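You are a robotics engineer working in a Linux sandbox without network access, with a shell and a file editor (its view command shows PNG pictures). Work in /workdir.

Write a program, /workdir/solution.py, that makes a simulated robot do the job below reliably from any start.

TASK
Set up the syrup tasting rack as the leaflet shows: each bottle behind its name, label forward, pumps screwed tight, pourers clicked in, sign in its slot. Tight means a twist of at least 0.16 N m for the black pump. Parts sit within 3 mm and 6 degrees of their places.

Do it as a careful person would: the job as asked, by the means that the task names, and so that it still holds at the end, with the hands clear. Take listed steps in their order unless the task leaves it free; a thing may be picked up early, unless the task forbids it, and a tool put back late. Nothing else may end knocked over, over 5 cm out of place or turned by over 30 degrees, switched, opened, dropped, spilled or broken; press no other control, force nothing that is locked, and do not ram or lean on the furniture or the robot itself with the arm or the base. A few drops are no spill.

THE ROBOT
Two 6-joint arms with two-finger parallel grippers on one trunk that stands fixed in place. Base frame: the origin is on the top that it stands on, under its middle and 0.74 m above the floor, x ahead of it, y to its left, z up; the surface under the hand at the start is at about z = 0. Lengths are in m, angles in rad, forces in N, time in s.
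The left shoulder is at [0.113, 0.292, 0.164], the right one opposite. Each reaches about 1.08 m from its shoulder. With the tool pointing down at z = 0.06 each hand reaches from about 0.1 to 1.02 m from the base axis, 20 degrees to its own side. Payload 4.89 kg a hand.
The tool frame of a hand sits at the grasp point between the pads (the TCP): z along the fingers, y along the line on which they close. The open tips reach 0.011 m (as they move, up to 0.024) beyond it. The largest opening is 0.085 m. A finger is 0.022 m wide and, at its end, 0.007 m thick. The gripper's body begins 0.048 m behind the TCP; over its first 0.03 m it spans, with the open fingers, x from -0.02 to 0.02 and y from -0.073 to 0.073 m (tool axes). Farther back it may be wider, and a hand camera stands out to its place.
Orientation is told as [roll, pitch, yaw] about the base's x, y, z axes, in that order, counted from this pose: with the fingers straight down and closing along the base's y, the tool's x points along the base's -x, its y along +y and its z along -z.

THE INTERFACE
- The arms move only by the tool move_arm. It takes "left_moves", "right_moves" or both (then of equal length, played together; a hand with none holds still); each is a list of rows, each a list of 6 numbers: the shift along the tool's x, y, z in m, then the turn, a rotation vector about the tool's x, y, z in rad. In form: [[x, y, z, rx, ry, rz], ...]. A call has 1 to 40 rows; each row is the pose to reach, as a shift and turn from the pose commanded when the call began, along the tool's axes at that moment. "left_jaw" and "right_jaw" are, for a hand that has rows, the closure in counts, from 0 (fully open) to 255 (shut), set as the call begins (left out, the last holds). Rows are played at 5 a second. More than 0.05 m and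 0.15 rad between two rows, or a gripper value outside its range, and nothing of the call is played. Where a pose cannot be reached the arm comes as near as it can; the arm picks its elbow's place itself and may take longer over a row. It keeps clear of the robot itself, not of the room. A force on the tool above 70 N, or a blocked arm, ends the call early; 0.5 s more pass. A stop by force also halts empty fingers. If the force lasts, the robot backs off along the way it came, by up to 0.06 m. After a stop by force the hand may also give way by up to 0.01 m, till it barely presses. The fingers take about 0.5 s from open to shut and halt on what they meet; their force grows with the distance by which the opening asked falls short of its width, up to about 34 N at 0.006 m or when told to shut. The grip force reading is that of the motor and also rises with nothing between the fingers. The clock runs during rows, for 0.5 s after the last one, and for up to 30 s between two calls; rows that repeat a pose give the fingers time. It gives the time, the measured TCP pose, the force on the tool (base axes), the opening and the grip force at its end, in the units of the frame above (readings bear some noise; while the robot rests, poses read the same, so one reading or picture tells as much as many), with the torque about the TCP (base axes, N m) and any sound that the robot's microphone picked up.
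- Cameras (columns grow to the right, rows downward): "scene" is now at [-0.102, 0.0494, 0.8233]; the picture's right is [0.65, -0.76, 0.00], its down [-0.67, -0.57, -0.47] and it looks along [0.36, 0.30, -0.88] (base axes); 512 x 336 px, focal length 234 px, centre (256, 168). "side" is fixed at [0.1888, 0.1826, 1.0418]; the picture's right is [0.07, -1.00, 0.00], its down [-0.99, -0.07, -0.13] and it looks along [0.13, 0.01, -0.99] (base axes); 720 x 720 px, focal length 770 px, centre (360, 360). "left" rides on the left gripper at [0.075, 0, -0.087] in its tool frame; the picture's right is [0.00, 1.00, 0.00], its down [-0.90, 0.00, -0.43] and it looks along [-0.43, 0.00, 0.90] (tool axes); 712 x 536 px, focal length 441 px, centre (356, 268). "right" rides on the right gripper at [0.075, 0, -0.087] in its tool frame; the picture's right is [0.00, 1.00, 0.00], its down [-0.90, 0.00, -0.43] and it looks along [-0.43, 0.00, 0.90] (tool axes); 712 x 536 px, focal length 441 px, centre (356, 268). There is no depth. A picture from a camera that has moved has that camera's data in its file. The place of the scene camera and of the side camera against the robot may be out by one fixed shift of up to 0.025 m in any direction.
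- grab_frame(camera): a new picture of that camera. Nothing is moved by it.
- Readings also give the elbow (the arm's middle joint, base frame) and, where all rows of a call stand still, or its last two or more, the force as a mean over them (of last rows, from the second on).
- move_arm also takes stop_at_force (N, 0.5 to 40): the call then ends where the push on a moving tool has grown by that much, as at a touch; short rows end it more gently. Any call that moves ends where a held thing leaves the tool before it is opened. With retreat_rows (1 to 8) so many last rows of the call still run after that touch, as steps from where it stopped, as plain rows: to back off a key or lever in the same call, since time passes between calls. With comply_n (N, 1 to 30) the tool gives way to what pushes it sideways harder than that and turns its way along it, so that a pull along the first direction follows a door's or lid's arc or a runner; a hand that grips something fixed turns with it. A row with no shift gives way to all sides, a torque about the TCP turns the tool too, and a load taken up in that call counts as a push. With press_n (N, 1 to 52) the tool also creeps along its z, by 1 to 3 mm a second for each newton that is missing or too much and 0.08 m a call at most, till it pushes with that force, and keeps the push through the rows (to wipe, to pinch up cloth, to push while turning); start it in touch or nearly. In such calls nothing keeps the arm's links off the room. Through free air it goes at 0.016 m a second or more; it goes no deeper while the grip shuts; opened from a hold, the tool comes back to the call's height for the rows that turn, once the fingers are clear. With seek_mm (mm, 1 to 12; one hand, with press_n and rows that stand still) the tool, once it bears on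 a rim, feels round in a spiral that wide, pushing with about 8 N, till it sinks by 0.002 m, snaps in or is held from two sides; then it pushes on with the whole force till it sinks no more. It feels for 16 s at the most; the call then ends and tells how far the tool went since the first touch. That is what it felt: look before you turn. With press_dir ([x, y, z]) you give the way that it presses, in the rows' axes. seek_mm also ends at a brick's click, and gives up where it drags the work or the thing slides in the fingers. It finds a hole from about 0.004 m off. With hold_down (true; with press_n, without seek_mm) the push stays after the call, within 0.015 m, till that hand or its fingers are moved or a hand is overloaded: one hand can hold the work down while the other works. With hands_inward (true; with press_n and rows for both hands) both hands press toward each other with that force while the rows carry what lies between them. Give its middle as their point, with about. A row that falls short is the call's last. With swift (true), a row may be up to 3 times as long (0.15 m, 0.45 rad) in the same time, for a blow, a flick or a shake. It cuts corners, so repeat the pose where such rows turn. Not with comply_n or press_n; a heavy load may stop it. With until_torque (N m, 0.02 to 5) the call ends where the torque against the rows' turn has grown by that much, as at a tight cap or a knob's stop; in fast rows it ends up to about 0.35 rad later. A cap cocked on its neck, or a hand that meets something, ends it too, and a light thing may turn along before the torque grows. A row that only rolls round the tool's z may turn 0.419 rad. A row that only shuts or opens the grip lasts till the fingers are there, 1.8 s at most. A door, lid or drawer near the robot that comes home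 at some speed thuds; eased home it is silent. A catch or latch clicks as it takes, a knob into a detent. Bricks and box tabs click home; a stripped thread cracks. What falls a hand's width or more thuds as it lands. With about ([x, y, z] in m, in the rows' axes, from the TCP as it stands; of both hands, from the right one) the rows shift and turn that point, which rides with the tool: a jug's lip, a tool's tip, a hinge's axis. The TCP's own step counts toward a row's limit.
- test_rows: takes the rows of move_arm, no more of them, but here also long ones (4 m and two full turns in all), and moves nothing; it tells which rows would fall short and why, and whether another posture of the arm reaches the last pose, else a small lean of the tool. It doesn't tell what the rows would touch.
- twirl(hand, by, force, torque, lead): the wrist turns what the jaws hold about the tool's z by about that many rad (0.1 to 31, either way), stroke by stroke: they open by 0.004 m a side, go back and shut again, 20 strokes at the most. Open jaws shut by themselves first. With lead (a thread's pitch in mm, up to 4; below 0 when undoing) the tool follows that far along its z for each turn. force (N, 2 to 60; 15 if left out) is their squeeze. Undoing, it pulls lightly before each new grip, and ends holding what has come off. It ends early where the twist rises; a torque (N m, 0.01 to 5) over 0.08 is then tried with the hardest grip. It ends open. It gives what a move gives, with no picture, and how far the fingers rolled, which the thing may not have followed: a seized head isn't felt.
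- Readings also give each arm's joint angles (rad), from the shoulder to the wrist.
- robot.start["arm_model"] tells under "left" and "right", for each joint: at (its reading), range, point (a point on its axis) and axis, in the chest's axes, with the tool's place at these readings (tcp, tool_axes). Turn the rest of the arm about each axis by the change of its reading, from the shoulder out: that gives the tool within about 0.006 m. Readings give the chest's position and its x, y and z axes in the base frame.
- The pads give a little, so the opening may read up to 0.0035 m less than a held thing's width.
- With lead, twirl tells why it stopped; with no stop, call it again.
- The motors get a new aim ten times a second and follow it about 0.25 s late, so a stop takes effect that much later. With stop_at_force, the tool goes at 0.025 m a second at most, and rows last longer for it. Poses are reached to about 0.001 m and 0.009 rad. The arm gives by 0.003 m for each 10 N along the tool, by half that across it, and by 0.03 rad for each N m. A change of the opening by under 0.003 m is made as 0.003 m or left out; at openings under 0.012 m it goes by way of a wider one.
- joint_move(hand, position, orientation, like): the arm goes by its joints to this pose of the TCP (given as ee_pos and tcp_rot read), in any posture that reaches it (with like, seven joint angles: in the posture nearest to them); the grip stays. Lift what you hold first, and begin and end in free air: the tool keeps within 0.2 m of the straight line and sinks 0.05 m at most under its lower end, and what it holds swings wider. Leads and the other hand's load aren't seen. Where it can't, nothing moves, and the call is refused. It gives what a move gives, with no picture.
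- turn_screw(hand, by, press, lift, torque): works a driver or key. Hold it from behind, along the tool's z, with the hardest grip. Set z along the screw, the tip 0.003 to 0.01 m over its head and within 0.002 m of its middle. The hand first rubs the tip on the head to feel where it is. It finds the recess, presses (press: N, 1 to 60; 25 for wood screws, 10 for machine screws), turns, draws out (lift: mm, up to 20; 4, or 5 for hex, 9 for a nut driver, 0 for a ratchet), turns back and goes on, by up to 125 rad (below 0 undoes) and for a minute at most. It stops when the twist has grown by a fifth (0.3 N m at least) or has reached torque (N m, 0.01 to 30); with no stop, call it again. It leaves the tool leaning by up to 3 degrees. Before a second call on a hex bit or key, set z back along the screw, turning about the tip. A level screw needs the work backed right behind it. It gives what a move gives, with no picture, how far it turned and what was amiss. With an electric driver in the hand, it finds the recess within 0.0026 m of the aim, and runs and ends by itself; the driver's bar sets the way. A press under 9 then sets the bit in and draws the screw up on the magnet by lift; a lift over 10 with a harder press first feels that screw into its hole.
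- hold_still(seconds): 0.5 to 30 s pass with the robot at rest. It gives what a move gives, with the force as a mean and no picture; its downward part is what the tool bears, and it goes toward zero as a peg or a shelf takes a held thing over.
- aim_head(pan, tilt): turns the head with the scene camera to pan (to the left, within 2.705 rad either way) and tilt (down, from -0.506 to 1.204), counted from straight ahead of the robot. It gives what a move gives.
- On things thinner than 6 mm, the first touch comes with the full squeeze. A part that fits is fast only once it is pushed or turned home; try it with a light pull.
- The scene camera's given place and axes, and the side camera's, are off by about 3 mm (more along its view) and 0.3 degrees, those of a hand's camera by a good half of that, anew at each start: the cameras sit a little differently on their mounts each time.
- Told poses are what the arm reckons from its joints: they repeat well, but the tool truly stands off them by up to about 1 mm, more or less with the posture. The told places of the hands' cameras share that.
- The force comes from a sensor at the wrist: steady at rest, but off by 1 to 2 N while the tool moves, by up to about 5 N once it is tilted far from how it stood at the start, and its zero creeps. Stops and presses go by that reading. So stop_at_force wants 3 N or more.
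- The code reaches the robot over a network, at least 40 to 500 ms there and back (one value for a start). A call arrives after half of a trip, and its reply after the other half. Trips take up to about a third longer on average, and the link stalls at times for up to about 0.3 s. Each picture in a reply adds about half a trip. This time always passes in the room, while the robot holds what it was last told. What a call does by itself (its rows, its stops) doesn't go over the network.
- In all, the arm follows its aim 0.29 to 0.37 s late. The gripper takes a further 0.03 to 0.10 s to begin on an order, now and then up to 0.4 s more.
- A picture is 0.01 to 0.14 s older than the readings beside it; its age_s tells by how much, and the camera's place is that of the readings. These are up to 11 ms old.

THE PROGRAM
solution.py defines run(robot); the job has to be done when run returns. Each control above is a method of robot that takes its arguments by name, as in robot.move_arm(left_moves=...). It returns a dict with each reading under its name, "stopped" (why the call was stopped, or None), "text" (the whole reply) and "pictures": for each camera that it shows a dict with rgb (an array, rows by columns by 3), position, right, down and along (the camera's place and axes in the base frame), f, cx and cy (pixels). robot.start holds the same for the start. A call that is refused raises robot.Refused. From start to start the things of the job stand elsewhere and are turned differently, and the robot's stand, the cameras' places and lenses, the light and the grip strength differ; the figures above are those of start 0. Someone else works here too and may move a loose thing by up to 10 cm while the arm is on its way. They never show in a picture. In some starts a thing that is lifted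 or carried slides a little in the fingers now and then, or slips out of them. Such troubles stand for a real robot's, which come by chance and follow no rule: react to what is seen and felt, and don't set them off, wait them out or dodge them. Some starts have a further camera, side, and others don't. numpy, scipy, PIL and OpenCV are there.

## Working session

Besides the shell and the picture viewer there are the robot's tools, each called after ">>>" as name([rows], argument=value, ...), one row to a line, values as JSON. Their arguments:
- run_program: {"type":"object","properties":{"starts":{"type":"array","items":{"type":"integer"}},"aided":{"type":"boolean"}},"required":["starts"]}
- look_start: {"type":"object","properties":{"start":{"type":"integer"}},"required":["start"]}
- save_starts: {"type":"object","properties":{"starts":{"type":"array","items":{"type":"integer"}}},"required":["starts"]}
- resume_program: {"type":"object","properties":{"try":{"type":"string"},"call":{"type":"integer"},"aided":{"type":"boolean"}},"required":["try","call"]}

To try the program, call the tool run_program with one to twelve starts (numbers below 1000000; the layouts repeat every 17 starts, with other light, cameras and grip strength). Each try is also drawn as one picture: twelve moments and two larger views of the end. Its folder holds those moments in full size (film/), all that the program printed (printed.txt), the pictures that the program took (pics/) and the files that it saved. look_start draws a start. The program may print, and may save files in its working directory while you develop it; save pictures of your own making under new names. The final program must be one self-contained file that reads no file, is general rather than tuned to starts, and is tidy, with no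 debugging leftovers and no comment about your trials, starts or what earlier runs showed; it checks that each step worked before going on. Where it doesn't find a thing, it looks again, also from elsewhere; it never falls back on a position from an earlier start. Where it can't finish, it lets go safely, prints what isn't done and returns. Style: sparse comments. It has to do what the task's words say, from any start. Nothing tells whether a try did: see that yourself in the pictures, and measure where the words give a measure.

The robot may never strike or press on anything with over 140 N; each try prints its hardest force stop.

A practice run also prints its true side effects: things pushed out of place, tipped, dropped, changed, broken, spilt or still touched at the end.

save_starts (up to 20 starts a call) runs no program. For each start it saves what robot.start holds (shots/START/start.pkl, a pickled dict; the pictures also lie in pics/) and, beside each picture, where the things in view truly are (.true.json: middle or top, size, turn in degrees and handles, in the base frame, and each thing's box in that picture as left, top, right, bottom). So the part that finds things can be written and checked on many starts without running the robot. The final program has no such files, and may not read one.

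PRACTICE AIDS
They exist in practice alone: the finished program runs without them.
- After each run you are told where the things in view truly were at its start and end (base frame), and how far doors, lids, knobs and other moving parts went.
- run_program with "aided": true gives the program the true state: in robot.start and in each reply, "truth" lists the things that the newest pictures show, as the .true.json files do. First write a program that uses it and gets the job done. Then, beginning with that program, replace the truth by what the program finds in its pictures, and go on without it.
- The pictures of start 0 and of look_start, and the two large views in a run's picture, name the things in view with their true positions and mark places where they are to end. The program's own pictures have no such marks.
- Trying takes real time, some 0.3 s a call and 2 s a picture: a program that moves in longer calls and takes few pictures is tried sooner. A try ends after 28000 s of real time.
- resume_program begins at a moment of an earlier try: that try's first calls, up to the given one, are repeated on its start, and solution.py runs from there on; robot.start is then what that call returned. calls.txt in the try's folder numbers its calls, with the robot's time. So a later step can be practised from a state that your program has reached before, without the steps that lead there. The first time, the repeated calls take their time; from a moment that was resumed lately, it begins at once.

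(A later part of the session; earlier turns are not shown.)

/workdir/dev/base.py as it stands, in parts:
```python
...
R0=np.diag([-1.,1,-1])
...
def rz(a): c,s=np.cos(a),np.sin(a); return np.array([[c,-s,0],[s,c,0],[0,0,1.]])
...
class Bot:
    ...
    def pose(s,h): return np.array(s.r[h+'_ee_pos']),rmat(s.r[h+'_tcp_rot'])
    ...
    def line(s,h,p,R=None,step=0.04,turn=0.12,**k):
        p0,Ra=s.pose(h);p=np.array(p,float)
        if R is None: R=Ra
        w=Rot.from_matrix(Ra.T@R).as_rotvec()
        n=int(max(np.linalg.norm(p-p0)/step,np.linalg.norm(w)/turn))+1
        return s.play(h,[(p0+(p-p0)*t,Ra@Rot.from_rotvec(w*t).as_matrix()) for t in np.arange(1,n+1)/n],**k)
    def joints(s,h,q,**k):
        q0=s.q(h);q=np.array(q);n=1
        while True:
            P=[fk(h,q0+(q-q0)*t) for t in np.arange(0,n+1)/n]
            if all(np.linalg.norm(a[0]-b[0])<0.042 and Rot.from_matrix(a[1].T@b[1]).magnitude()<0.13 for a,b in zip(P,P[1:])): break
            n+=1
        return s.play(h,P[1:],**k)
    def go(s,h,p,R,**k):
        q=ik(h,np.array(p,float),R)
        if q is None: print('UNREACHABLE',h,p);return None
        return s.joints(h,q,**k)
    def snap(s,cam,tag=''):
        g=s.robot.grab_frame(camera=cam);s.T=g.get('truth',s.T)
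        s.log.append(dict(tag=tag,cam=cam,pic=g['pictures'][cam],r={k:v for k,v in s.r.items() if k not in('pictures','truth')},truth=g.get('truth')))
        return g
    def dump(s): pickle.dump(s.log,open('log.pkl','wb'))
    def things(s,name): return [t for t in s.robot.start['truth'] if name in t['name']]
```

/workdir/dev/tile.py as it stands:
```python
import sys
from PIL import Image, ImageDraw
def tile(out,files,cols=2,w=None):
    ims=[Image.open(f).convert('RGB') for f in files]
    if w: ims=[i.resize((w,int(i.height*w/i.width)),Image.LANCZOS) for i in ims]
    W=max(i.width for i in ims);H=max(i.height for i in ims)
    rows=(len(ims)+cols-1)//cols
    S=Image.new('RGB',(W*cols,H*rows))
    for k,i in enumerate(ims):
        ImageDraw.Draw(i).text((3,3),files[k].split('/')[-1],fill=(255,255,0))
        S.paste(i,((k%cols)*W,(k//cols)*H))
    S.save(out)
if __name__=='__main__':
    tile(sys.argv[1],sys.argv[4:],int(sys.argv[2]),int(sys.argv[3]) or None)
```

>>> run_program(starts=[12], aided=true)

```text
start 12: the program ran to its end; ended at 64 s after 48 calls; force stops 0; side effects: none; picture: runs/004_start12/film.png
truly, at the start (base frame, m): tasting rack middle [0.208, 0.196, 0.02], turned -134.0 degrees; rose sample bottle middle [0.435, 0.274, 0.056], turned 13.0 degrees; mint sample bottle middle [0.489, 0.159, 0.056], turned -123.0 degrees; mango sample bottle middle [0.377, 0.18, 0.056], turned -118.0 degrees; blueberry sample bottle middle [0.409, 0.375, 0.056], turned 118.0 degrees; caramel sample bottle middle [0.53, 0.381, 0.056], turned 88.0 degrees; tasting sign middle [0.191, -0.014, 0.061], turned -142.0 degrees; black pump middle [0.408, 0.065, 0.084], turned 45.0 degrees; black pump middle [0.359, 0.017,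 0.084], turned 45.0 degrees; black pump middle [0.311, -0.031, 0.084], turned 45.0 degrees; steel pourer middle [0.321, 0.116, 0.045], turned -143.0 degrees; steel pourer middle [0.268, 0.076, 0.045], turned -143.0 degrees; pump stand middle [0.349, 0.027, 0.052], turned -45.0 degrees; leaflet middle [0.588, -0.017, 0.133], turned -124.0 degrees; pourer block middle [0.295, 0.095, 0.013], turned -143.0 degrees; sign rest middle [0.191, -0.014, 0.013], turned -142.0 degrees
truly, at the end (base frame, m): tasting rack middle [0.208, 0.196, 0.02], turned -134.0 degrees; rose sample bottle middle [0.435, 0.274, 0.056], turned 13.0 degrees; mint sample bottle middle [0.489, 0.159, 0.056], turned -123.0 degrees; mango sample bottle middle [0.377, 0.18, 0.056], turned -118.0 degrees; blueberry sample bottle middle [0.409, 0.375, 0.056], turned 118.0 degrees; caramel sample bottle middle [0.53, 0.381, 0.056], turned 88.0 degrees; tasting sign middle [0.191, -0.014, 0.061], turned -142.0 degrees; black pump middle [0.408, 0.065, 0.084], turned 45.0 degrees; black pump middle [0.359, 0.017, 0.084], turned 45.0 degrees; black pump middle [0.311, -0.031, 0.084], turned 45.0 degrees; steel pourer middle [0.321, 0.116, 0.045], turned -143.0 degrees; steel pourer middle [0.268, 0.076, 0.045], turned -143.0 degrees; pourer block middle [0.295, 0.095, 0.013], turned -143.0 degrees; sign rest middle [0.191, -0.014, 0.013], turned -142.0 degrees; pump stand middle [0.349, 0.027, 0.052], turned -45.0 degrees
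] T [-0.04, 0.03, -0.01] o 0.0852 0.1 {}
GO right t 28.4 None [0.361, 0.1882, 0.1986] [-0.003, 0.01, -0.49] q [0.909, 0.457, 0.0, 1.381, 1.834, 1.562, 1.4] F [-0.2, 0.2, 0.0] T [-0.05, -0.04, -0.01] o 0.0852 0.1 {}
GO right t 30.4 None [0.3206, 0.21, 0.1573] [0.005, -0.518, -0.49] q [1.157, 0.567, 0.0, 1.4, 1.927, 2.089, 1.658] F [0.7, -0.5, -0.7] T [0.05, 0.09, 0.06] o 0.0852 0.1 {}
GO right t 32.7 None [0.2834, 0.1102, 0.1652] [-0.002, 0.003, -0.923] q [0.935, 0.251, 0.0, 1.765, 2.014, 1.567, 1.859] F [0.4, 0.4, -0.1] T [-0.06, 0.08, 0.0] o 0.0852 0.0 {}
GO right t 34.6 None [0.2799, 0.1153, 0.1147] [0.0, -0.425, -0.927] q [1.103, 0.442, 0.0, 1.642, 1.887, 1.948, 2.07] F [0.3, -0.2, -1.2] T [-0.03, 0.02, 0.03] o 0.0852 0.1 {}
GO right t 38.4 None [0.2697, 0.0768, 0.1917] [-0.001, 0.007, 0.647] q [0.92, 0.147, 0.0, 1.817, 1.957, 1.571, 0.272] F [0.4, 0.2, -0.4] T [-0.04, 0.05, -0.01] o 0.0852 0.0 {}
GO right t 41.8 None [0.3514, 0.0239, 0.2177] [0.0, 0.011, -0.787] q [0.73, 0.101, 0.0, 1.801, 1.899, 1.56, 1.517] F [-0.1, 0.4, -0.3] T [-0.06, 0.01, 0.0] o 0.0852 0.0 {}
GO right t 43.9 None [0.3195, 0.0568, 0.1803] [0.002, -0.517, -0.784] q [1.038, 0.283, 0.0, 1.73, 1.874, 2.07, 1.857] F [0.9, 0.1, -1.3] T [-0.06, 0.09, -0.01] o 0.0852 0.0 {}
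GO right t 47.6 None [0.3463, 0.0035, 0.2353] [0.0, 0.009, 0.782] q [0.71, 0.045, 0.0, 1.812, 1.848, 1.571, -0.07] F [-0.2, 0.0, -0.3] T [0.01, -0.02, -0.01] o 0.0852 0.1 {}
GO right t 49.7 None [0.273, -0.0694, 0.1801] [-0.002, -0.602, 0.785] q [0.642, -0.356, 0.0, 2.583, 2.822, 1.491, -0.119] F [0.6, 1.1, 1.1] T [-0.2, 0.12, 0.0] o 0.0852 0.0 {}
GO right t 51.9 None [0.1759, -0.0259, 0.2028] [0.002, 0.009, 0.67] q [0.949, -0.185, 0.0, 2.11, 1.918, 1.567, 0.281] F [0.4, 0.0, -0.8] T [0.04, 0.06, 0.0] o 0.0852 0.0 {}
GO right t 54.4 None [0.1735, -0.0113, 0.1836] [-0.002, -0.078, -0.128] q [1.021, -0.133, 0.0, 2.133, 2.033, 1.644, 1.148] F [0.0, 0.3, 0.1] T [-0.02, -0.01, 0.02] o 0.0852 0.1 {}
GO right t 58.6 None [0.1968, -0.0314, 0.1834] [0.002, -0.077, 1.883] q [0.859, -0.197, 0.0, 2.189, 2.032, 1.504, -1.023] F [-0.1, 0.2, -0.2] T [-0.04, -0.01, 0.0] o 0.0852 0.0 {}
GO right t 60.9 None [0.1323, -0.0666, 0.3023] [-0.007, -0.25, 2.623] q [0.806, -0.421, 0.0, 2.016, 1.539, 1.326, -1.824] F [0.4, 0.3, -0.4] T [-0.04, 0.06, -0.02] o 0.0852 0.1 {}
GO right t 63.5 None [0.1428, 0.1945, 0.3409] [0.005, -0.43, 1.916] q [1.094, 0.077, 0.0, 1.637, 2.012, 1.257, -0.777] F [0.2, 0.1, 0.9] T [-0.1, -0.04, 0.01] o 0.0852 0.0 {}
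```

```bash
cd /workdir; ls runs/004_start12 runs/004_start12/pics | grep -v json | tr '\n' ' '; cut -c1-130 runs/004_start12/printed.txt | head -12; F=($(ls runs/004_start12/pics/*_right.png)); python3 dev/tile.py v/a.png 3 0 ${F[@]:1:6}; python3 dev/tile.py v/b.png 3 0 ${F[@]:9:9}; python3 dev/tile.py v/c.png 3 0 ${F[@]:18:6} ${F[7]}
```

```text
runs/004_start12: calls.txt film film.png log.pkl pics printed.txt solution.py  runs/004_start12/pics: 000_left.png 000_right.png 000_scene.png 000_side.png 004_scene.png 005_side.png 007_right.png 010_right.png 012_right.png 015_right.png 017_right.png 019_right.png 022_right.png 024_right.png 026_right.png 029_right.png 031_right.png 033_right.png 036_right.png 038_right.png 041_right.png 043_right.png 046_right.png 048_right.png 050_right.png 053_right.png 055_right.png 057_right.png GO left t 5.9 None [-0.1791, 0.721, 0.3954] [0.0, -0.002, 1.604] q [-2.601, -0.302, 0.0, 1.7, 1.398, 1.569, -0.995] F [0.3, 0.4, 0
GO right t 9.0 None [0.1321, 0.1992, 0.2642] [0.002, 0.092, -0.769] q [1.204, 0.262, 0.0, 1.497, 1.796, 1.487, 1.976] F [0.5, -0.1
GO right t 12.8 None [0.137, 0.1233, 0.2046] [0.004, 0.009, 0.805] q [1.18, 0.155, 0.0, 1.772, 1.92, 1.564, 0.375] F [0.0, 0.1, -0
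GO right t 14.5 None [0.0921, 0.076, 0.1242] [0.004, 0.009, 0.805] q [1.23, 0.129, 0.0, 2.033, 2.155, 1.564, 0.424] F [0.4, 0.3, -
GO right t 18.1 None [0.1504, 0.1127, 0.1241] [-0.002, 0.264, -0.77] q [1.033, 0.173, 0.0, 2.028, 2.262, 1.314, 1.812] F [-0.5, 0.
GO right t 20.0 None [0.0828, 0.1776, 0.1267] [0.002, -0.164, -0.771] q [1.363, 0.394, 0.0, 1.66, 1.967, 1.709, 2.142] F [0.1, -0.
GO right t 22.3 None [0.1269, 0.2436, 0.1461] [-0.003, -0.251, -0.066] q [1.358, 0.485, 0.0, 1.515, 2.033, 1.82, 1.421] F [-0.1, -
GO right t 23.7 None [0.1827, 0.2997, 0.1465] [-0.003, -0.26, -0.066] q [1.302, 0.62, 0.0, 1.302, 1.972, 1.826, 1.363] F [-0.1, -0
GO right t 26.1 None [0.132, 0.1994, 0.264] [0.004, 0.103, -0.768] q [1.201, 0.258, 0.0, 1.503, 1.805, 1.478, 1.97] F [0.2, 0.2, -
GO right t 28.4 None [0.361, 0.1882, 0.1986] [-0.003, 0.01, -0.49] q [0.909, 0.457, 0.0, 1.381, 1.834, 1.562, 1.4] F [-0.2, 0.2, 0
GO right t 30.4 None [0.3206, 0.21, 0.1573] [0.005, -0.518, -0.49] q [1.157, 0.567, 0.0, 1.4, 1.927, 2.089, 1.658] F [0.7, -0.5, -
GO right t 32.7 None [0.2834, 0.1102, 0.1652] [-0.002, 0.003, -0.923] q [0.935, 0.251, 0.0, 1.765, 2.014, 1.567, 1.859] F [0.4, 0.
```

View /workdir/v/a.png

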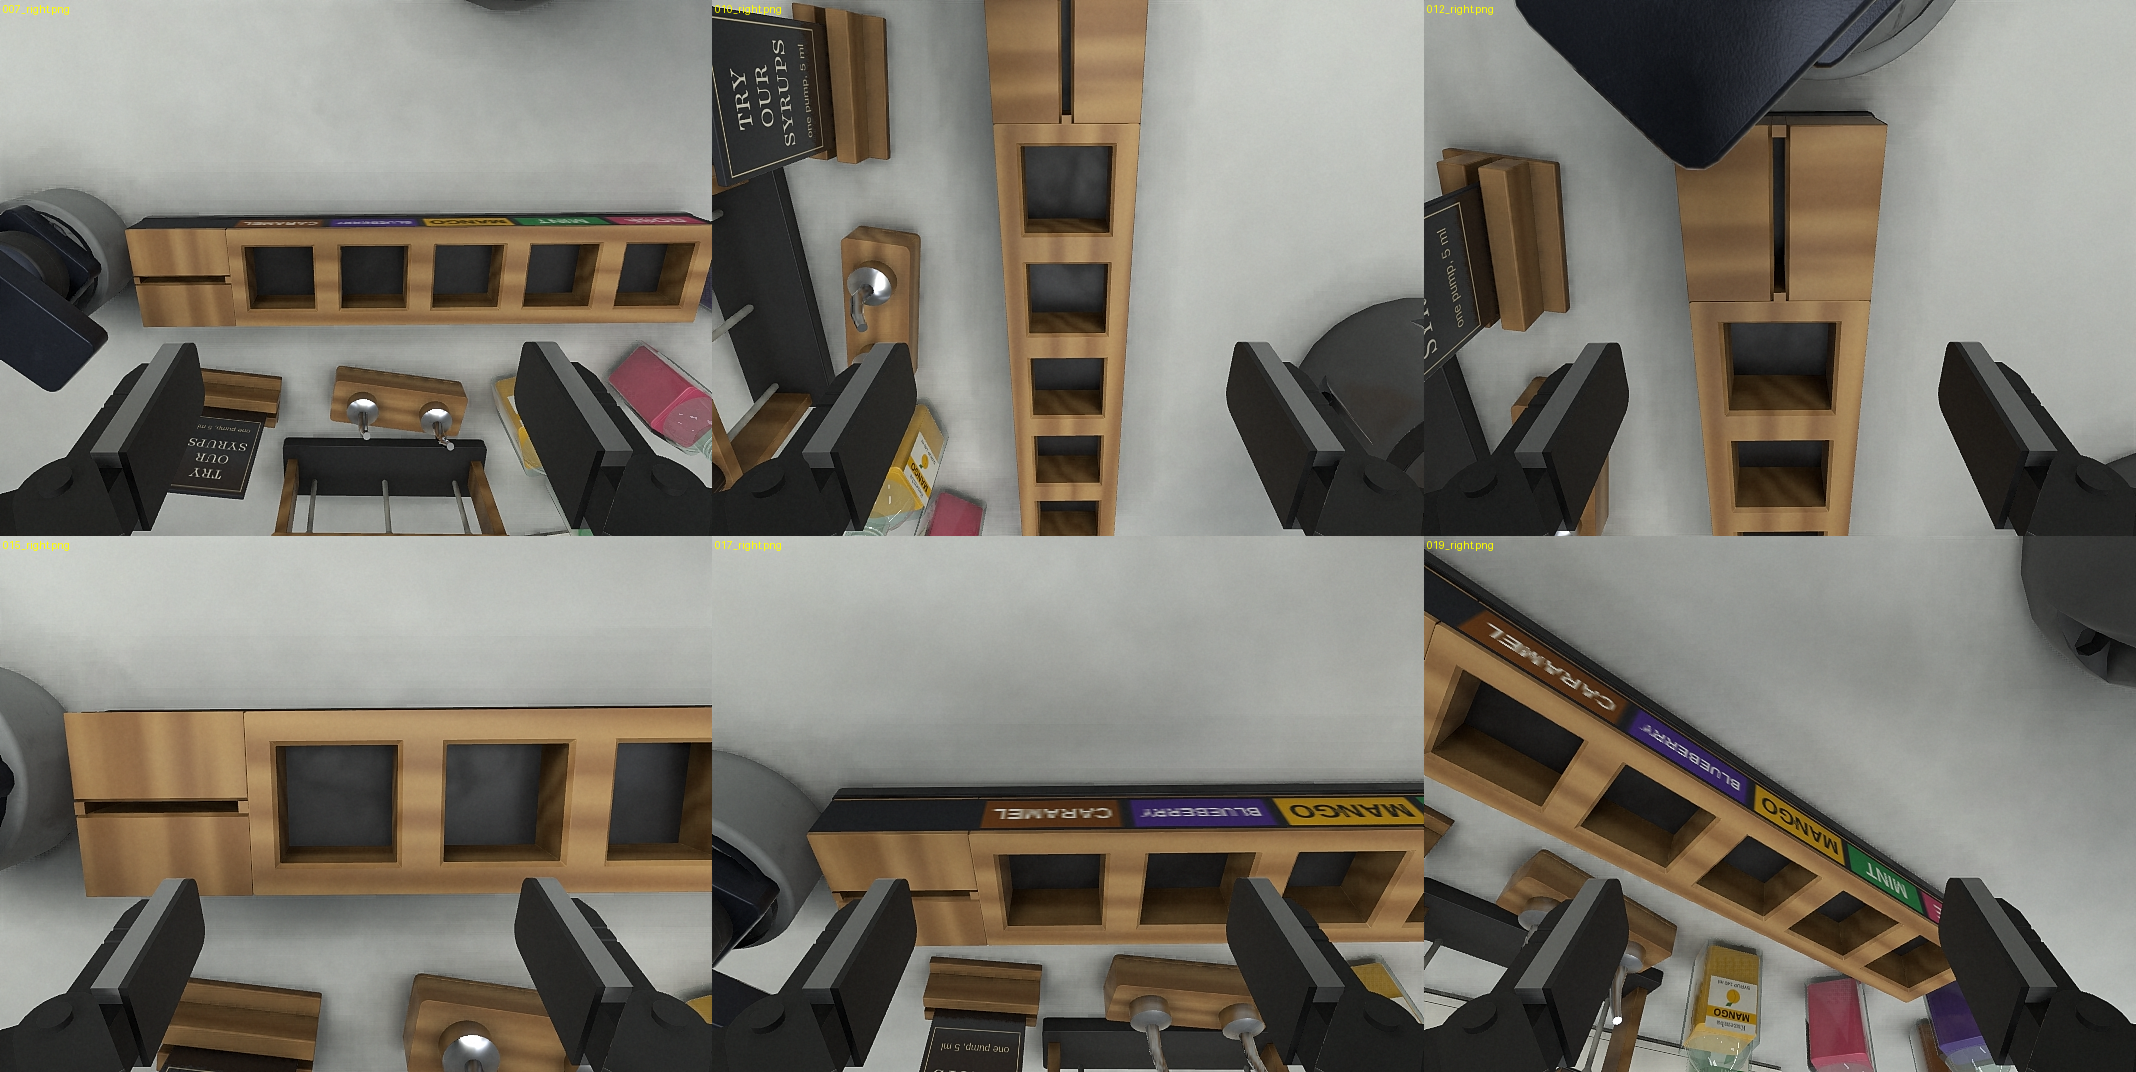

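View /workdir/v/b.png

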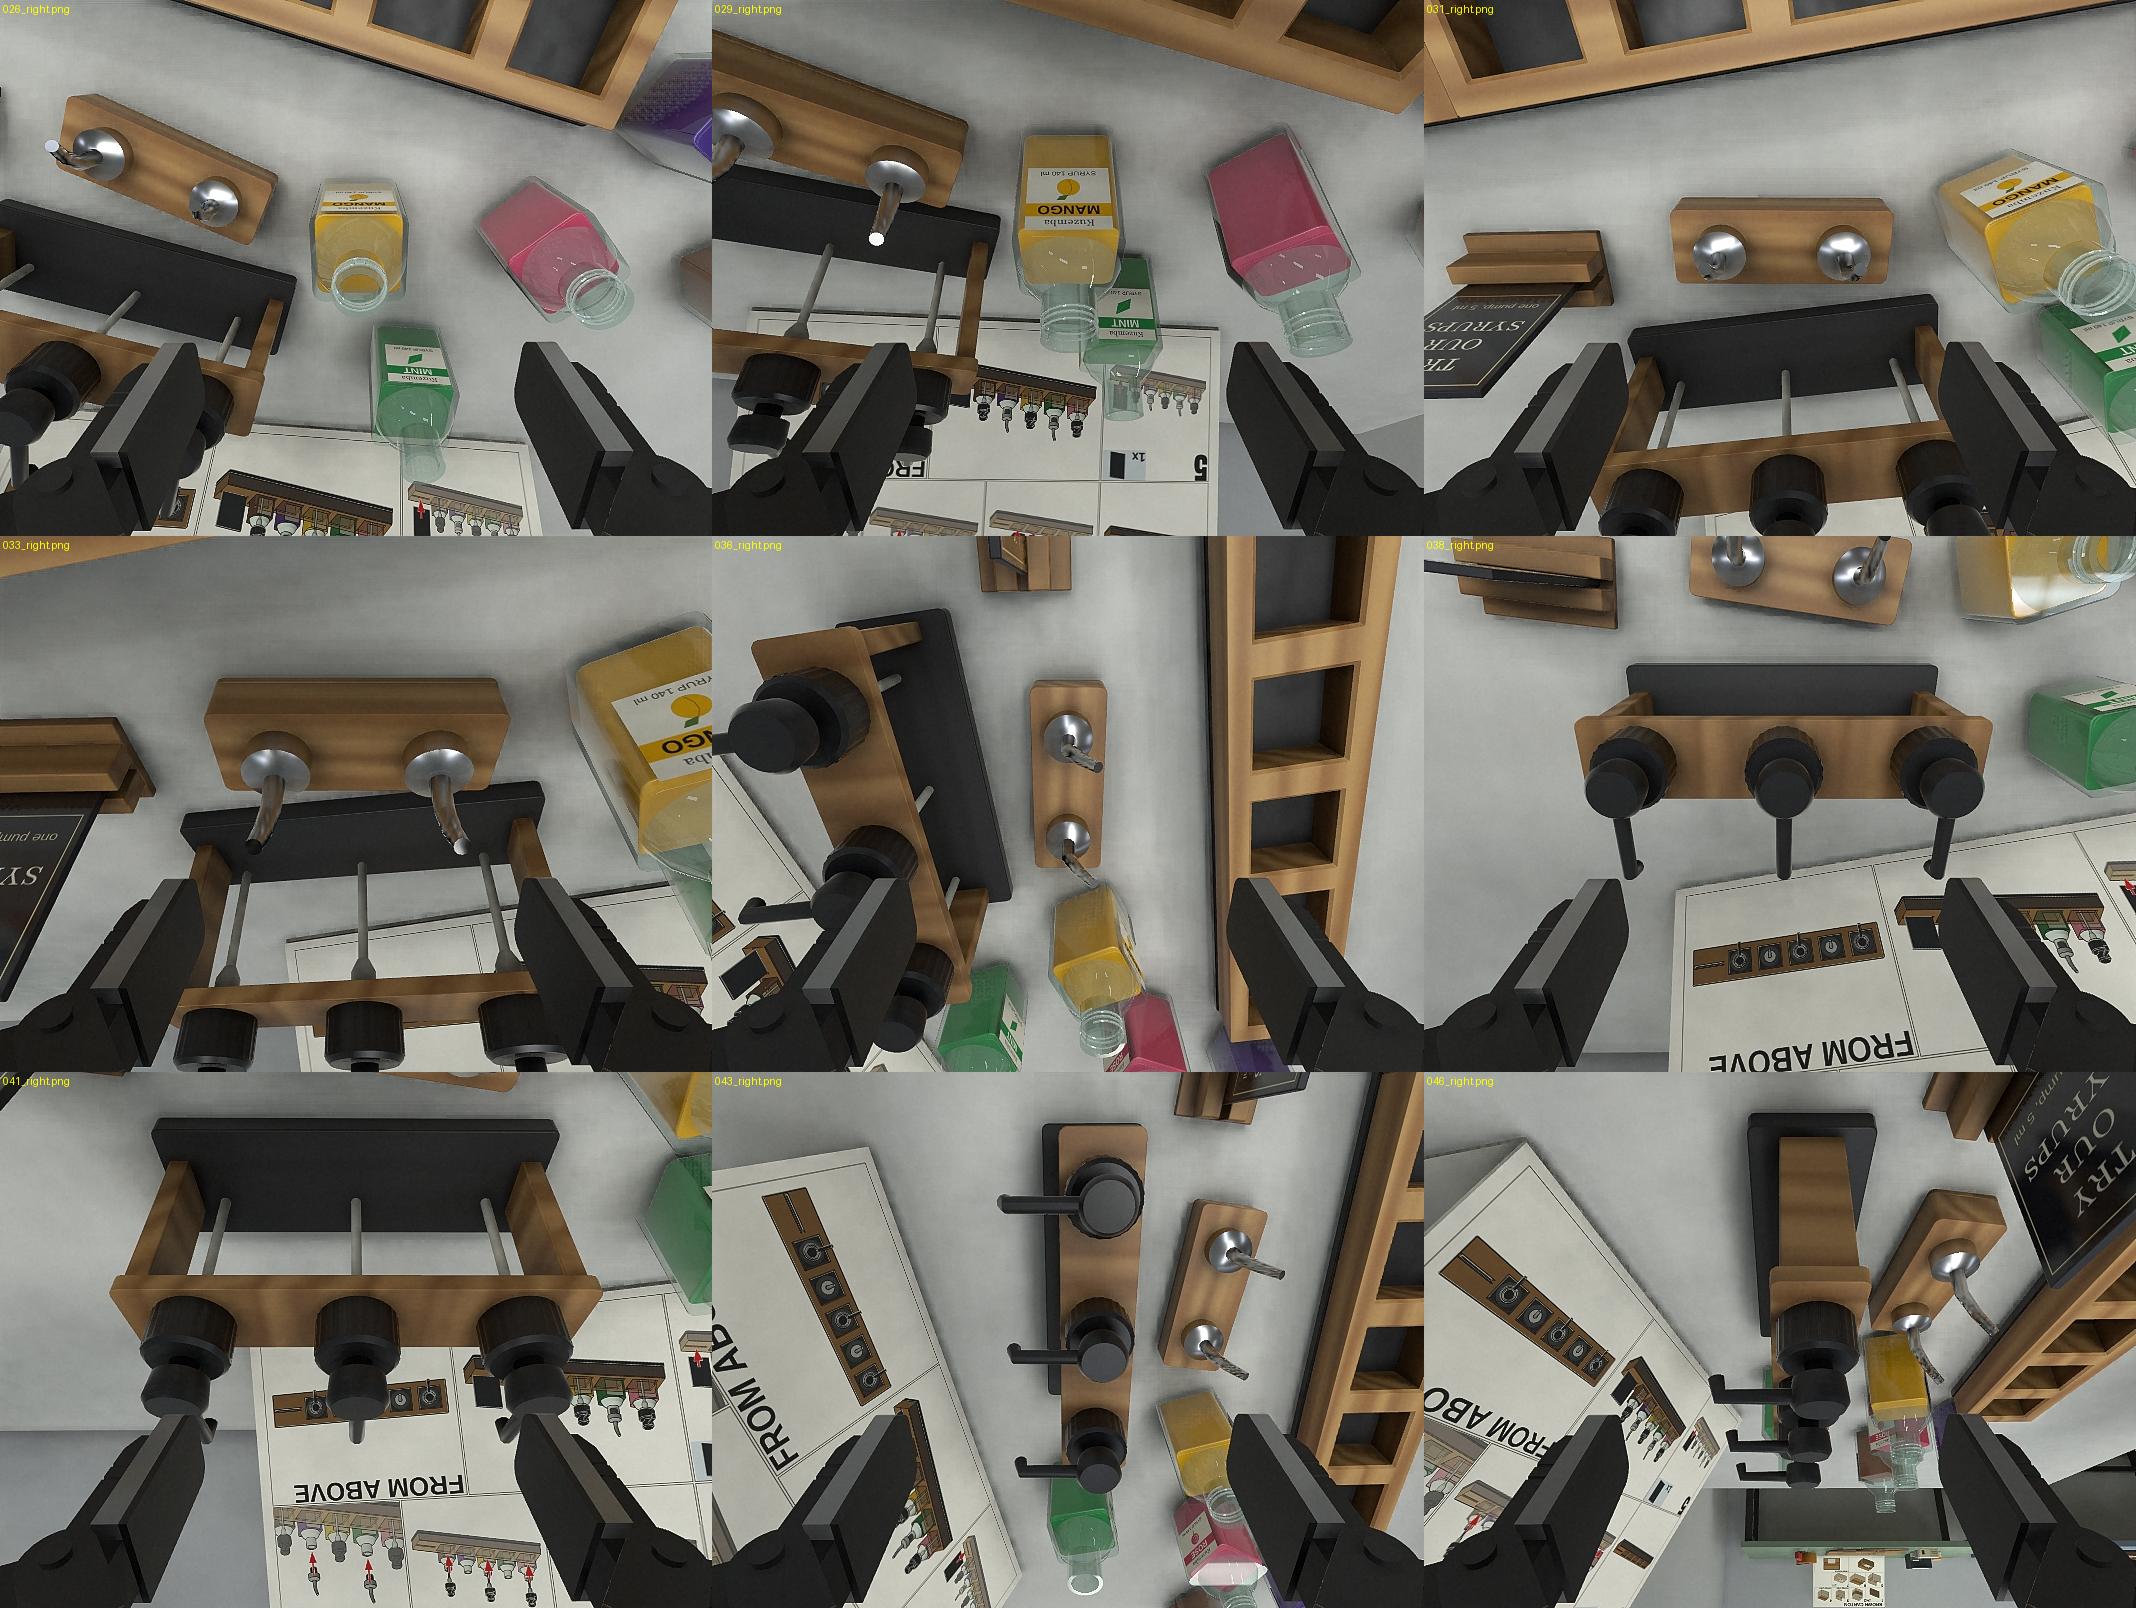

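View /workdir/v/c.png

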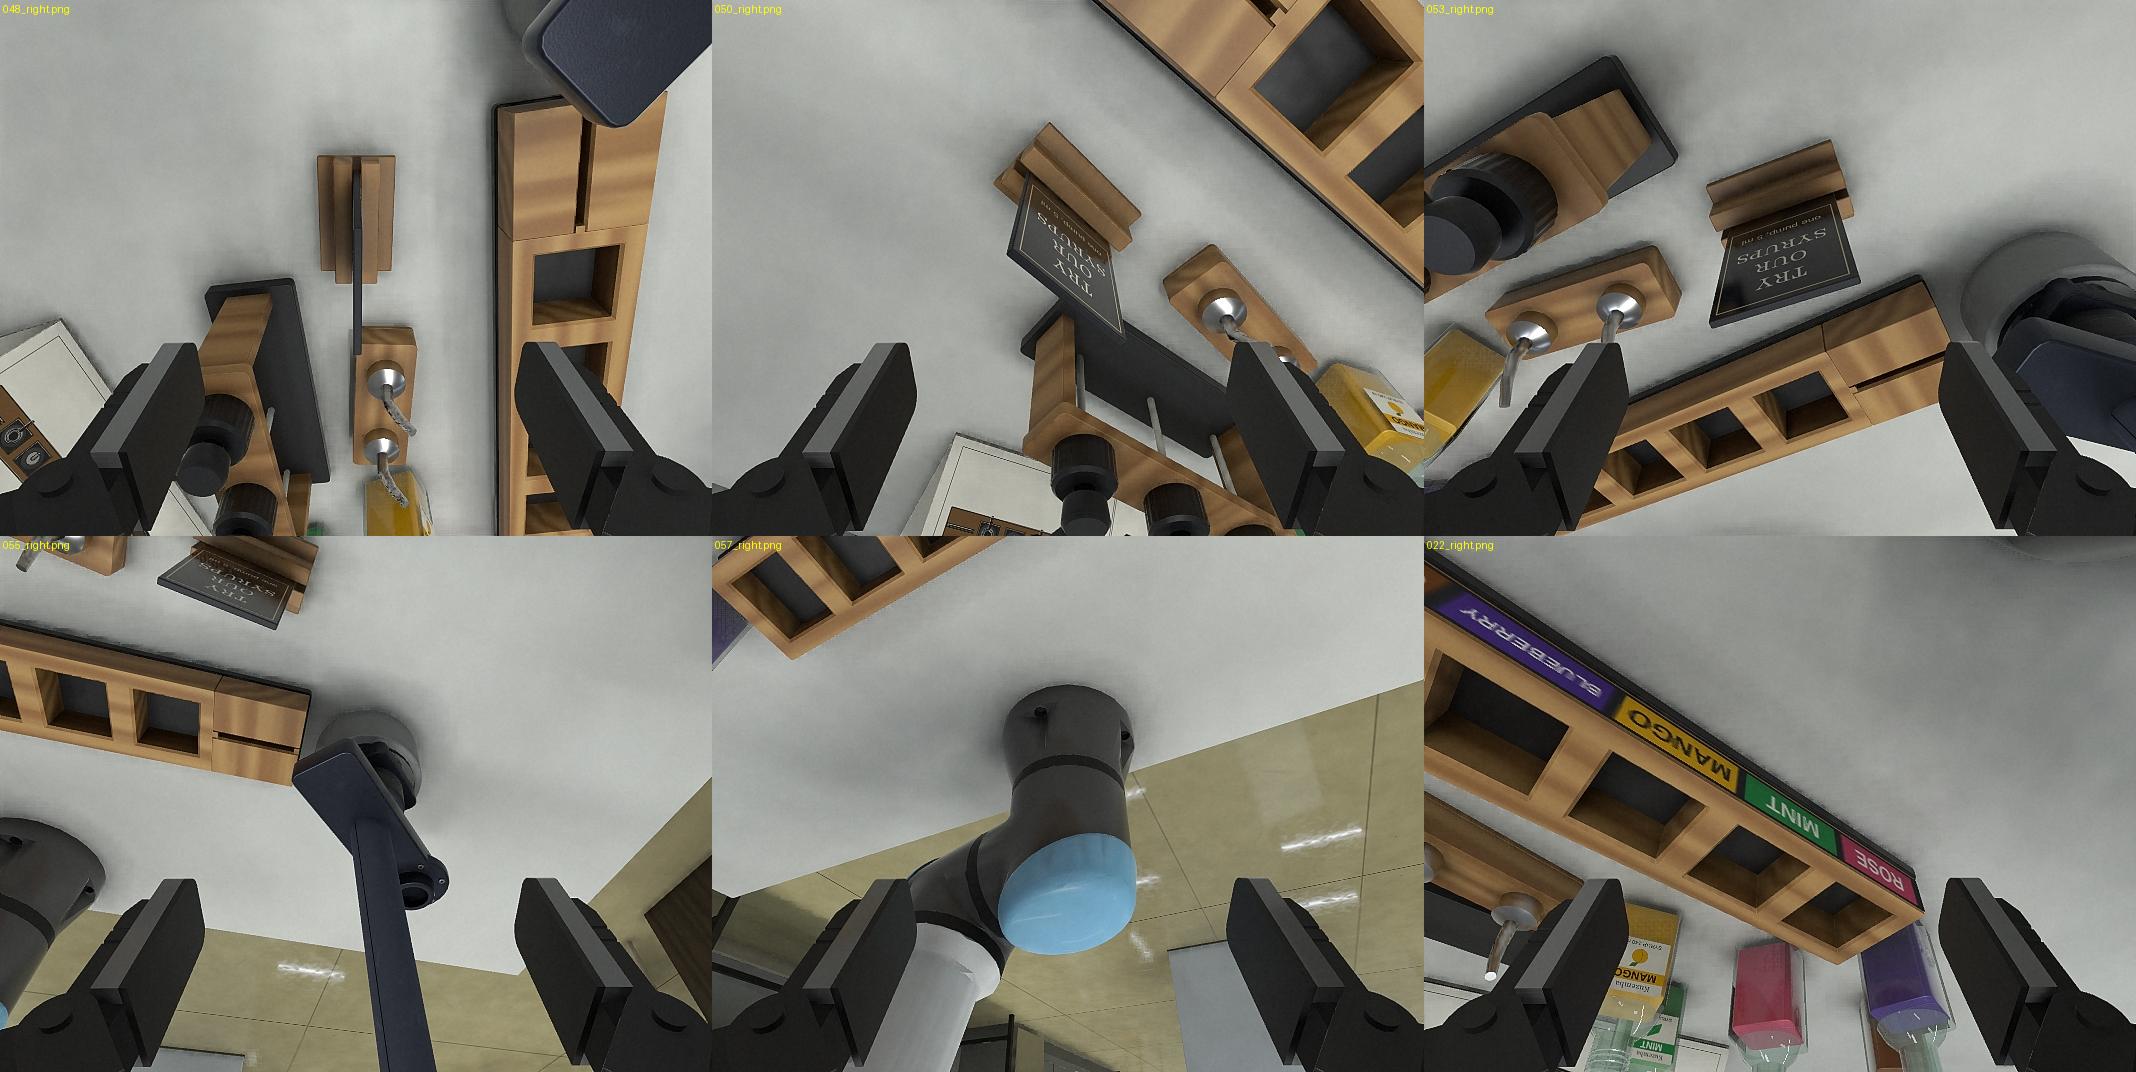

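```bash
cd /workdir; cat > dev/meas.py <<'EOF'
import cv2,pickle,numpy as np
exec(open('/workdir/dev/base.py').read())
def load(run): return pickle.load(open(f'/workdir/runs/{run}/log.pkl','rb'))
def proj(p,X):
    d=np.asarray(X)-p['position'];z=d@p['along']
    return np.stack([p['cx']+p['f']*(d@p['right'])/z,p['cy']+p['f']*(d@p['down'])/z],-1)
def ortho(p,o,u,v,ur,vr,s=5,grid=10):
    # ranges in mm, s px per mm
    U,V=np.meshgrid(np.arange(ur[0]*s,ur[1]*s)/s,np.arange(vr[1]*s,vr[0]*s,-1)/s)
    X=np.asarray(o)+U[...,None]*np.asarray(u)/1000+V[...,None]*np.asarray(v)/1000
    uv=(proj(p,X)-0.5).astype(np.float32)
    im=cv2.remap(np.ascontiguousarray(p['rgb'][...,::-1]),uv[...,0],uv[...,1],cv2.INTER_CUBIC)
    im=(255*(im/255.)**0.7).astype(np.uint8)
    for a in range(int(np.ceil(ur[0]/grid))*grid,ur[1],grid):
        x=int((a-ur[0])*s);im[::4,x]=(0,0,255);cv2.putText(im,str(a),(x+2,10),0,0.35,(255,0,0))
    for a in range(int(np.ceil(vr[0]/grid))*grid,vr[1],grid):
        y=int((vr[1]-a)*s)
        if y<im.shape[0]: im[y,::4]=(0,0,255);cv2.putText(im,str(a),(2,y-2),0,0.35,(255,0,0))
    return im
def hcat(ims):
    H=max(i.shape[0] for i in ims);return np.hstack([np.pad(i,((0,H-i.shape[0]),(0,4),(0,0))) for i in ims])
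def vcat(ims):
    W=max(i.shape[1] for i in ims);return np.vstack([np.pad(i,((0,4),(0,W-i.shape[1]),(0,0))) for i in ims])
EOF
python3 - <<'EOF'
exec(open('/workdir/dev/meas.py').read())
L=load('004_start12')
print([(i,l['tag']) for i,l in enumerate(L)])
def side(i,c,zr,ur=(-35,35),s=6,az=None):
    p=L[i]['pic'];d=np.array(c)-p['position'][:2];a=np.arctan2(d[1],d[0]) if az is None else az+np.pi/2
    return ortho(p,[c[0],c[1],0],[np.sin(a),-np.cos(a),0],[0,0,1],ur,zr,s)
ims=[side(11,[0.377,0.18],(-20,135)),side(11,[0.489,0.159],(-20,135)),side(18,[0.311,-0.031],(10,165),(-55,30),az=np.radians(-45)),side(16,[0.359,0.017],(10,165),(-25,25))]
cv2.imwrite('/workdir/v/a.png',hcat(ims))
EOF
```

```text
[(0, ''), (1, ''), (2, 'rack'), (3, 'rack'), (4, 'slot'), (5, 'rack'), (6, 'names'), (7, 'names'), (8, 'names'), (9, 'rack'), (10, 'mango'), (11, 'mango'), (12, 'pourer'), (13, 'pourer'), (14, 'pourer'), (15, 'pump'), (16, 'pump'), (17, 'pump'), (18, 'pump'), (19, 'sign'), (20, 'sign'), (21, 'sign'), (22, 'mast'), (23, 'base')]
```

View /workdir/v/a.png

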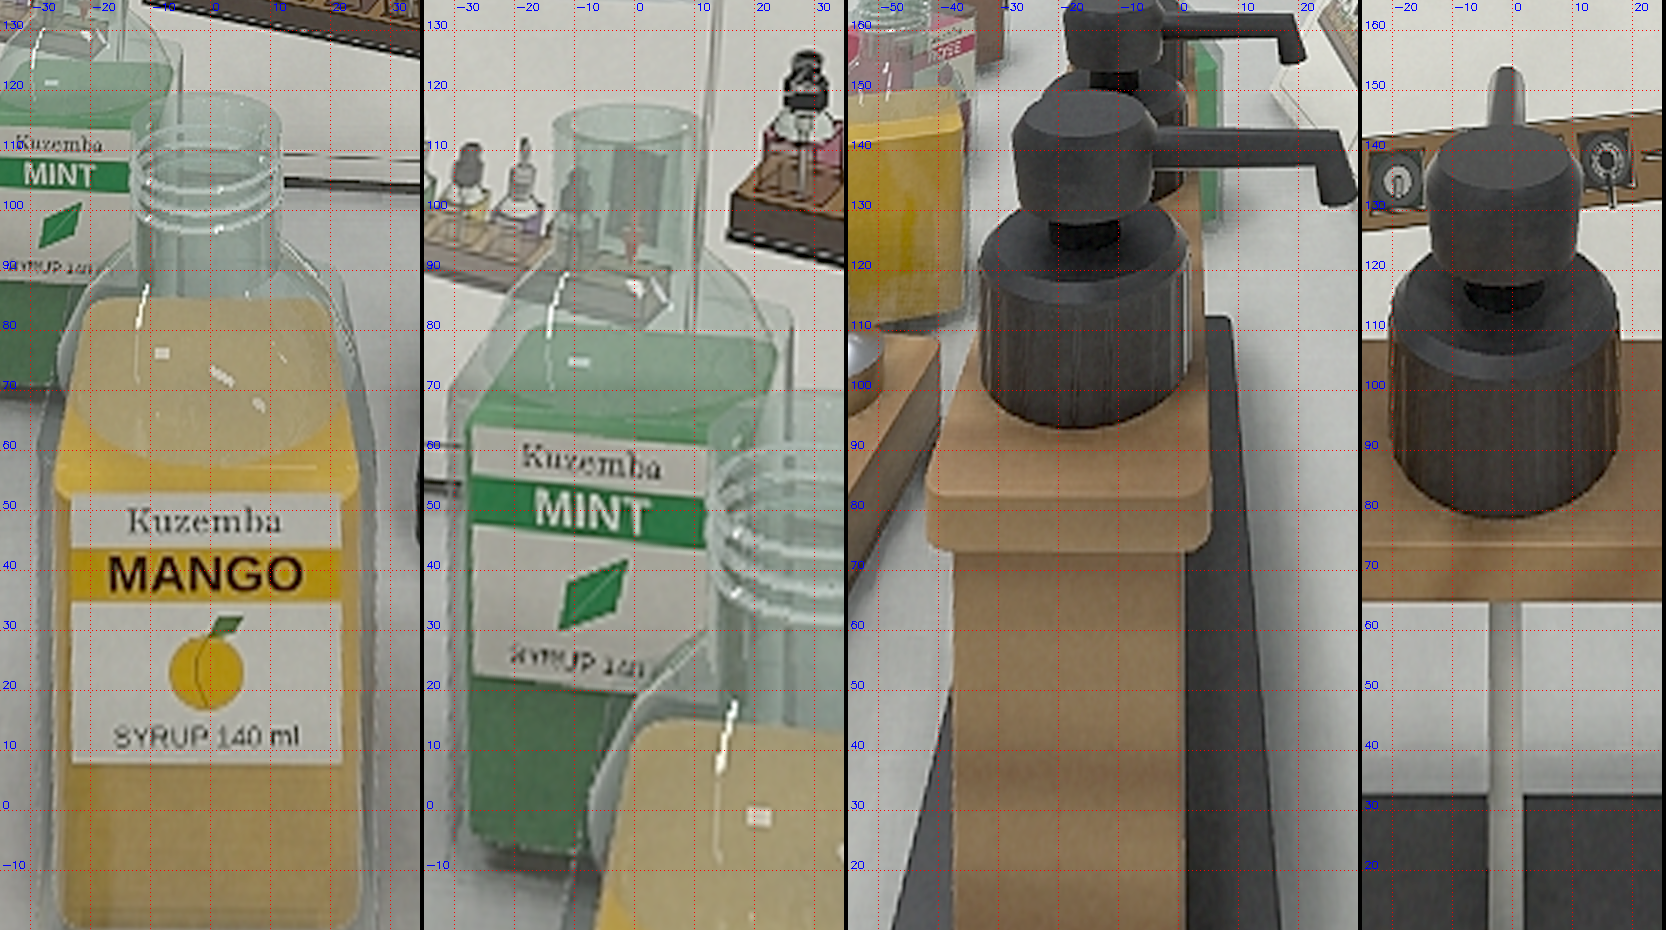

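```bash
cd /workdir; python3 - <<'EOF'
exec(open('/workdir/dev/meas.py').read())
L=load('004_start12')
A=rz(np.radians(-134))
def top(i,ur,vr,s,z=0.04,c=(0.208,0.196),A=A):
    return ortho(L[i]['pic'],[c[0],c[1],z],A[:,0],A[:,1],ur,vr,s)
a=top(5,(50,230),(-50,50),6)
b=top(2,(-230,50),(-50,50),5)
def side(i,c,zr,ur=(-35,35),s=6,az=None):
    p=L[i]['pic'];d=np.array(c)-p['position'][:2];a=np.arctan2(d[1],d[0]) if az is None else az+np.pi/2
    return ortho(p,[c[0],c[1],0],[np.sin(a),-np.cos(a),0],[0,0,1],ur,zr,s)
Bk=rz(np.radians(-143));pc=np.array([0.295,0.095])
c=side(18,pc+(Bk@[0.033,0,0])[:2],(10,100),(-25,25),6,az=np.radians(-53))
d=side(13,pc+(Bk@[0.033,0,0])[:2],(10,100),(-25,25),6)
cv2.imwrite('/workdir/v/a.png',vcat([hcat([a,c,d]),b]))
EOF
```

```text
(no output)
```

View /workdir/v/a.png

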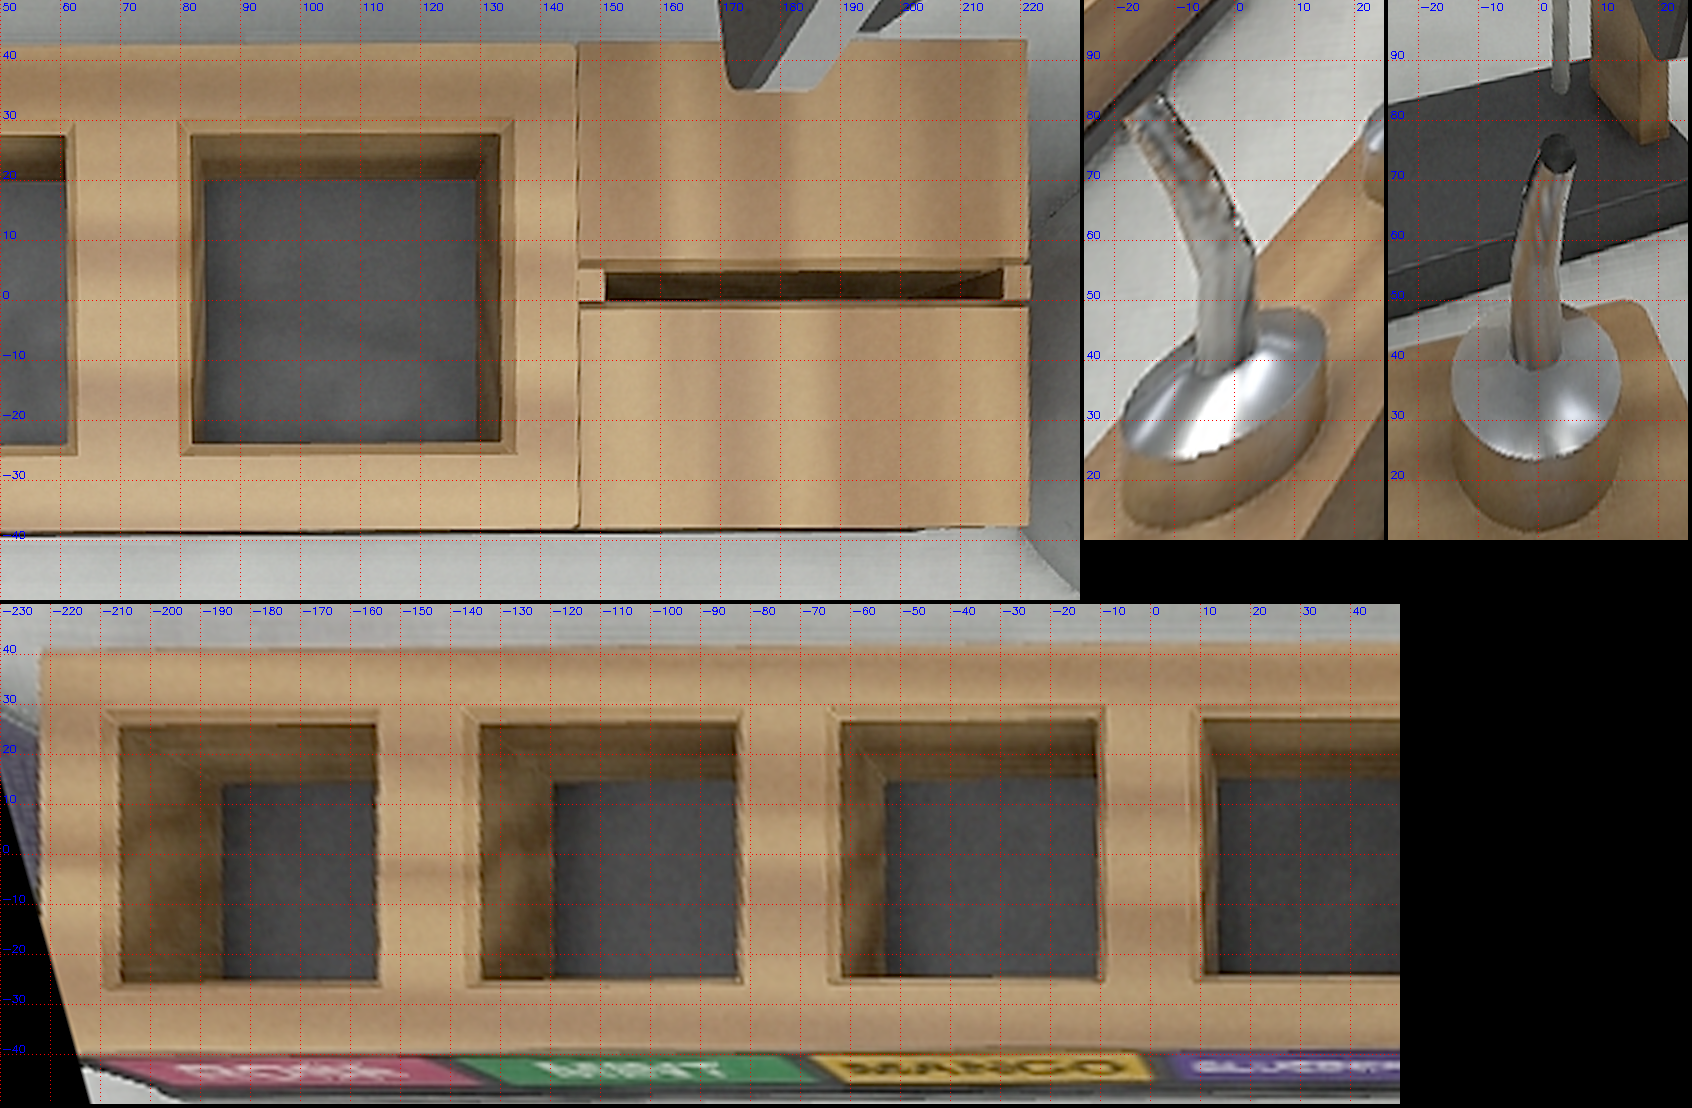

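```bash
cd /workdir; cat > dev/e3.py <<'EOF'
D=np.radians
def jaw(w): return int(np.clip(round(255*(1-w/0.085)),0,255))
def down(a): return rz(a)@R0
def tr(b,name,cam='side'):
    b.snap(cam)
    for t in b.T:
        if any(n in t['name'] for n in name.split(',')): print('   TRUTH',t['name'],t['centre'],t['yaw'],t['tilt'],t['foot_top_z'],{k:v for k,v in t.items() if k not in('name','centre','yaw','tilt','foot_top_z','size','box')})
def run(robot):
    b=Bot(robot)
    try: body(b,robot)
    finally: b.dump()
def body(b,robot):
    rk=b.things('rack')[0];c=np.array(rk['centre']);yaw=np.radians(rk['yaw']+0.3);A=rz(yaw)
    h='right'
    b.r=robot.aim_head(pan=-0.6,tilt=1.0)
    b.joints('left',[-2.6,-0.3,1.7,1.4,1.571,-1.0])
    for name,px in (('mango',-0.036),('mint',-0.108)):
        t=b.things(name)[0];p=np.array(t['centre']);a=D(t['yaw']+180)
        p[2]=0.24;b.go(h,p,down(a),jaw=jaw(0.05))
        p[2]=0.16;b.line(h,p,down(a));b.snap(h,'pre '+name)
        p[2]=0.118;b.line(h,p,down(a),stop_at_force=8)
        b.line(h,p,down(a),jaw=255);b.snap(h,'grip '+name)
        p[2]=0.245;b.line(h,p,down(a));tr(b,name,h)
        p=c+A@[px,0,0];p[2]=0.245;a=yaw+np.pi;b.go(h,p,down(a))
        p[2]=0.165;b.line(h,p,down(a));b.line(h,p,down(a));tr(b,name,h)
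        p[2]=0.11;b.line(h,p,down(a),stop_at_force=8,step=0.005);print(b.r['text']);tr(b,name,h)
        b.line(h,b.pose(h)[0],jaw=jaw(0.05))
        p[2]=0.245;b.line(h,p,down(a));tr(b,name+',rack',h)
    t=b.things('pump')[1];a=D(t['yaw']-90);p=np.array(t['centre'])+rz(D(t['yaw']))@[0,0.014,0]
    p[2]=0.24;b.go(h,p,down(a),jaw=jaw(0.055))
    p[2]=0.17;b.line(h,p,down(a));b.snap(h,'pre pump')
    p[2]=0.129;b.line(h,p,down(a),stop_at_force=8)
    b.line(h,p,down(a),jaw=255);b.snap(h,'grip pump')
    p[2]=0.245;b.line(h,p,down(a));tr(b,'pump',h)
    p=c+A@[-0.036,0,0];p[2]=0.245;a=yaw+np.pi/2+2*np.pi*0;b.go(h,p,down(a+np.pi))
    b.line(h,p,down(a+np.pi));tr(b,'pump',h)
    p[2]=0.17;b.line(h,p,down(a+np.pi),stop_at_force=6);b.snap(h,'in')
    p[2]=0.11;b.line(h,p,down(a+np.pi),stop_at_force=5,step=0.004);print(b.r['text']);tr(b,'pump,mango',h)
EOF
cat dev/base.py dev/e3.py > solution.py
```

```text
(no output)
```

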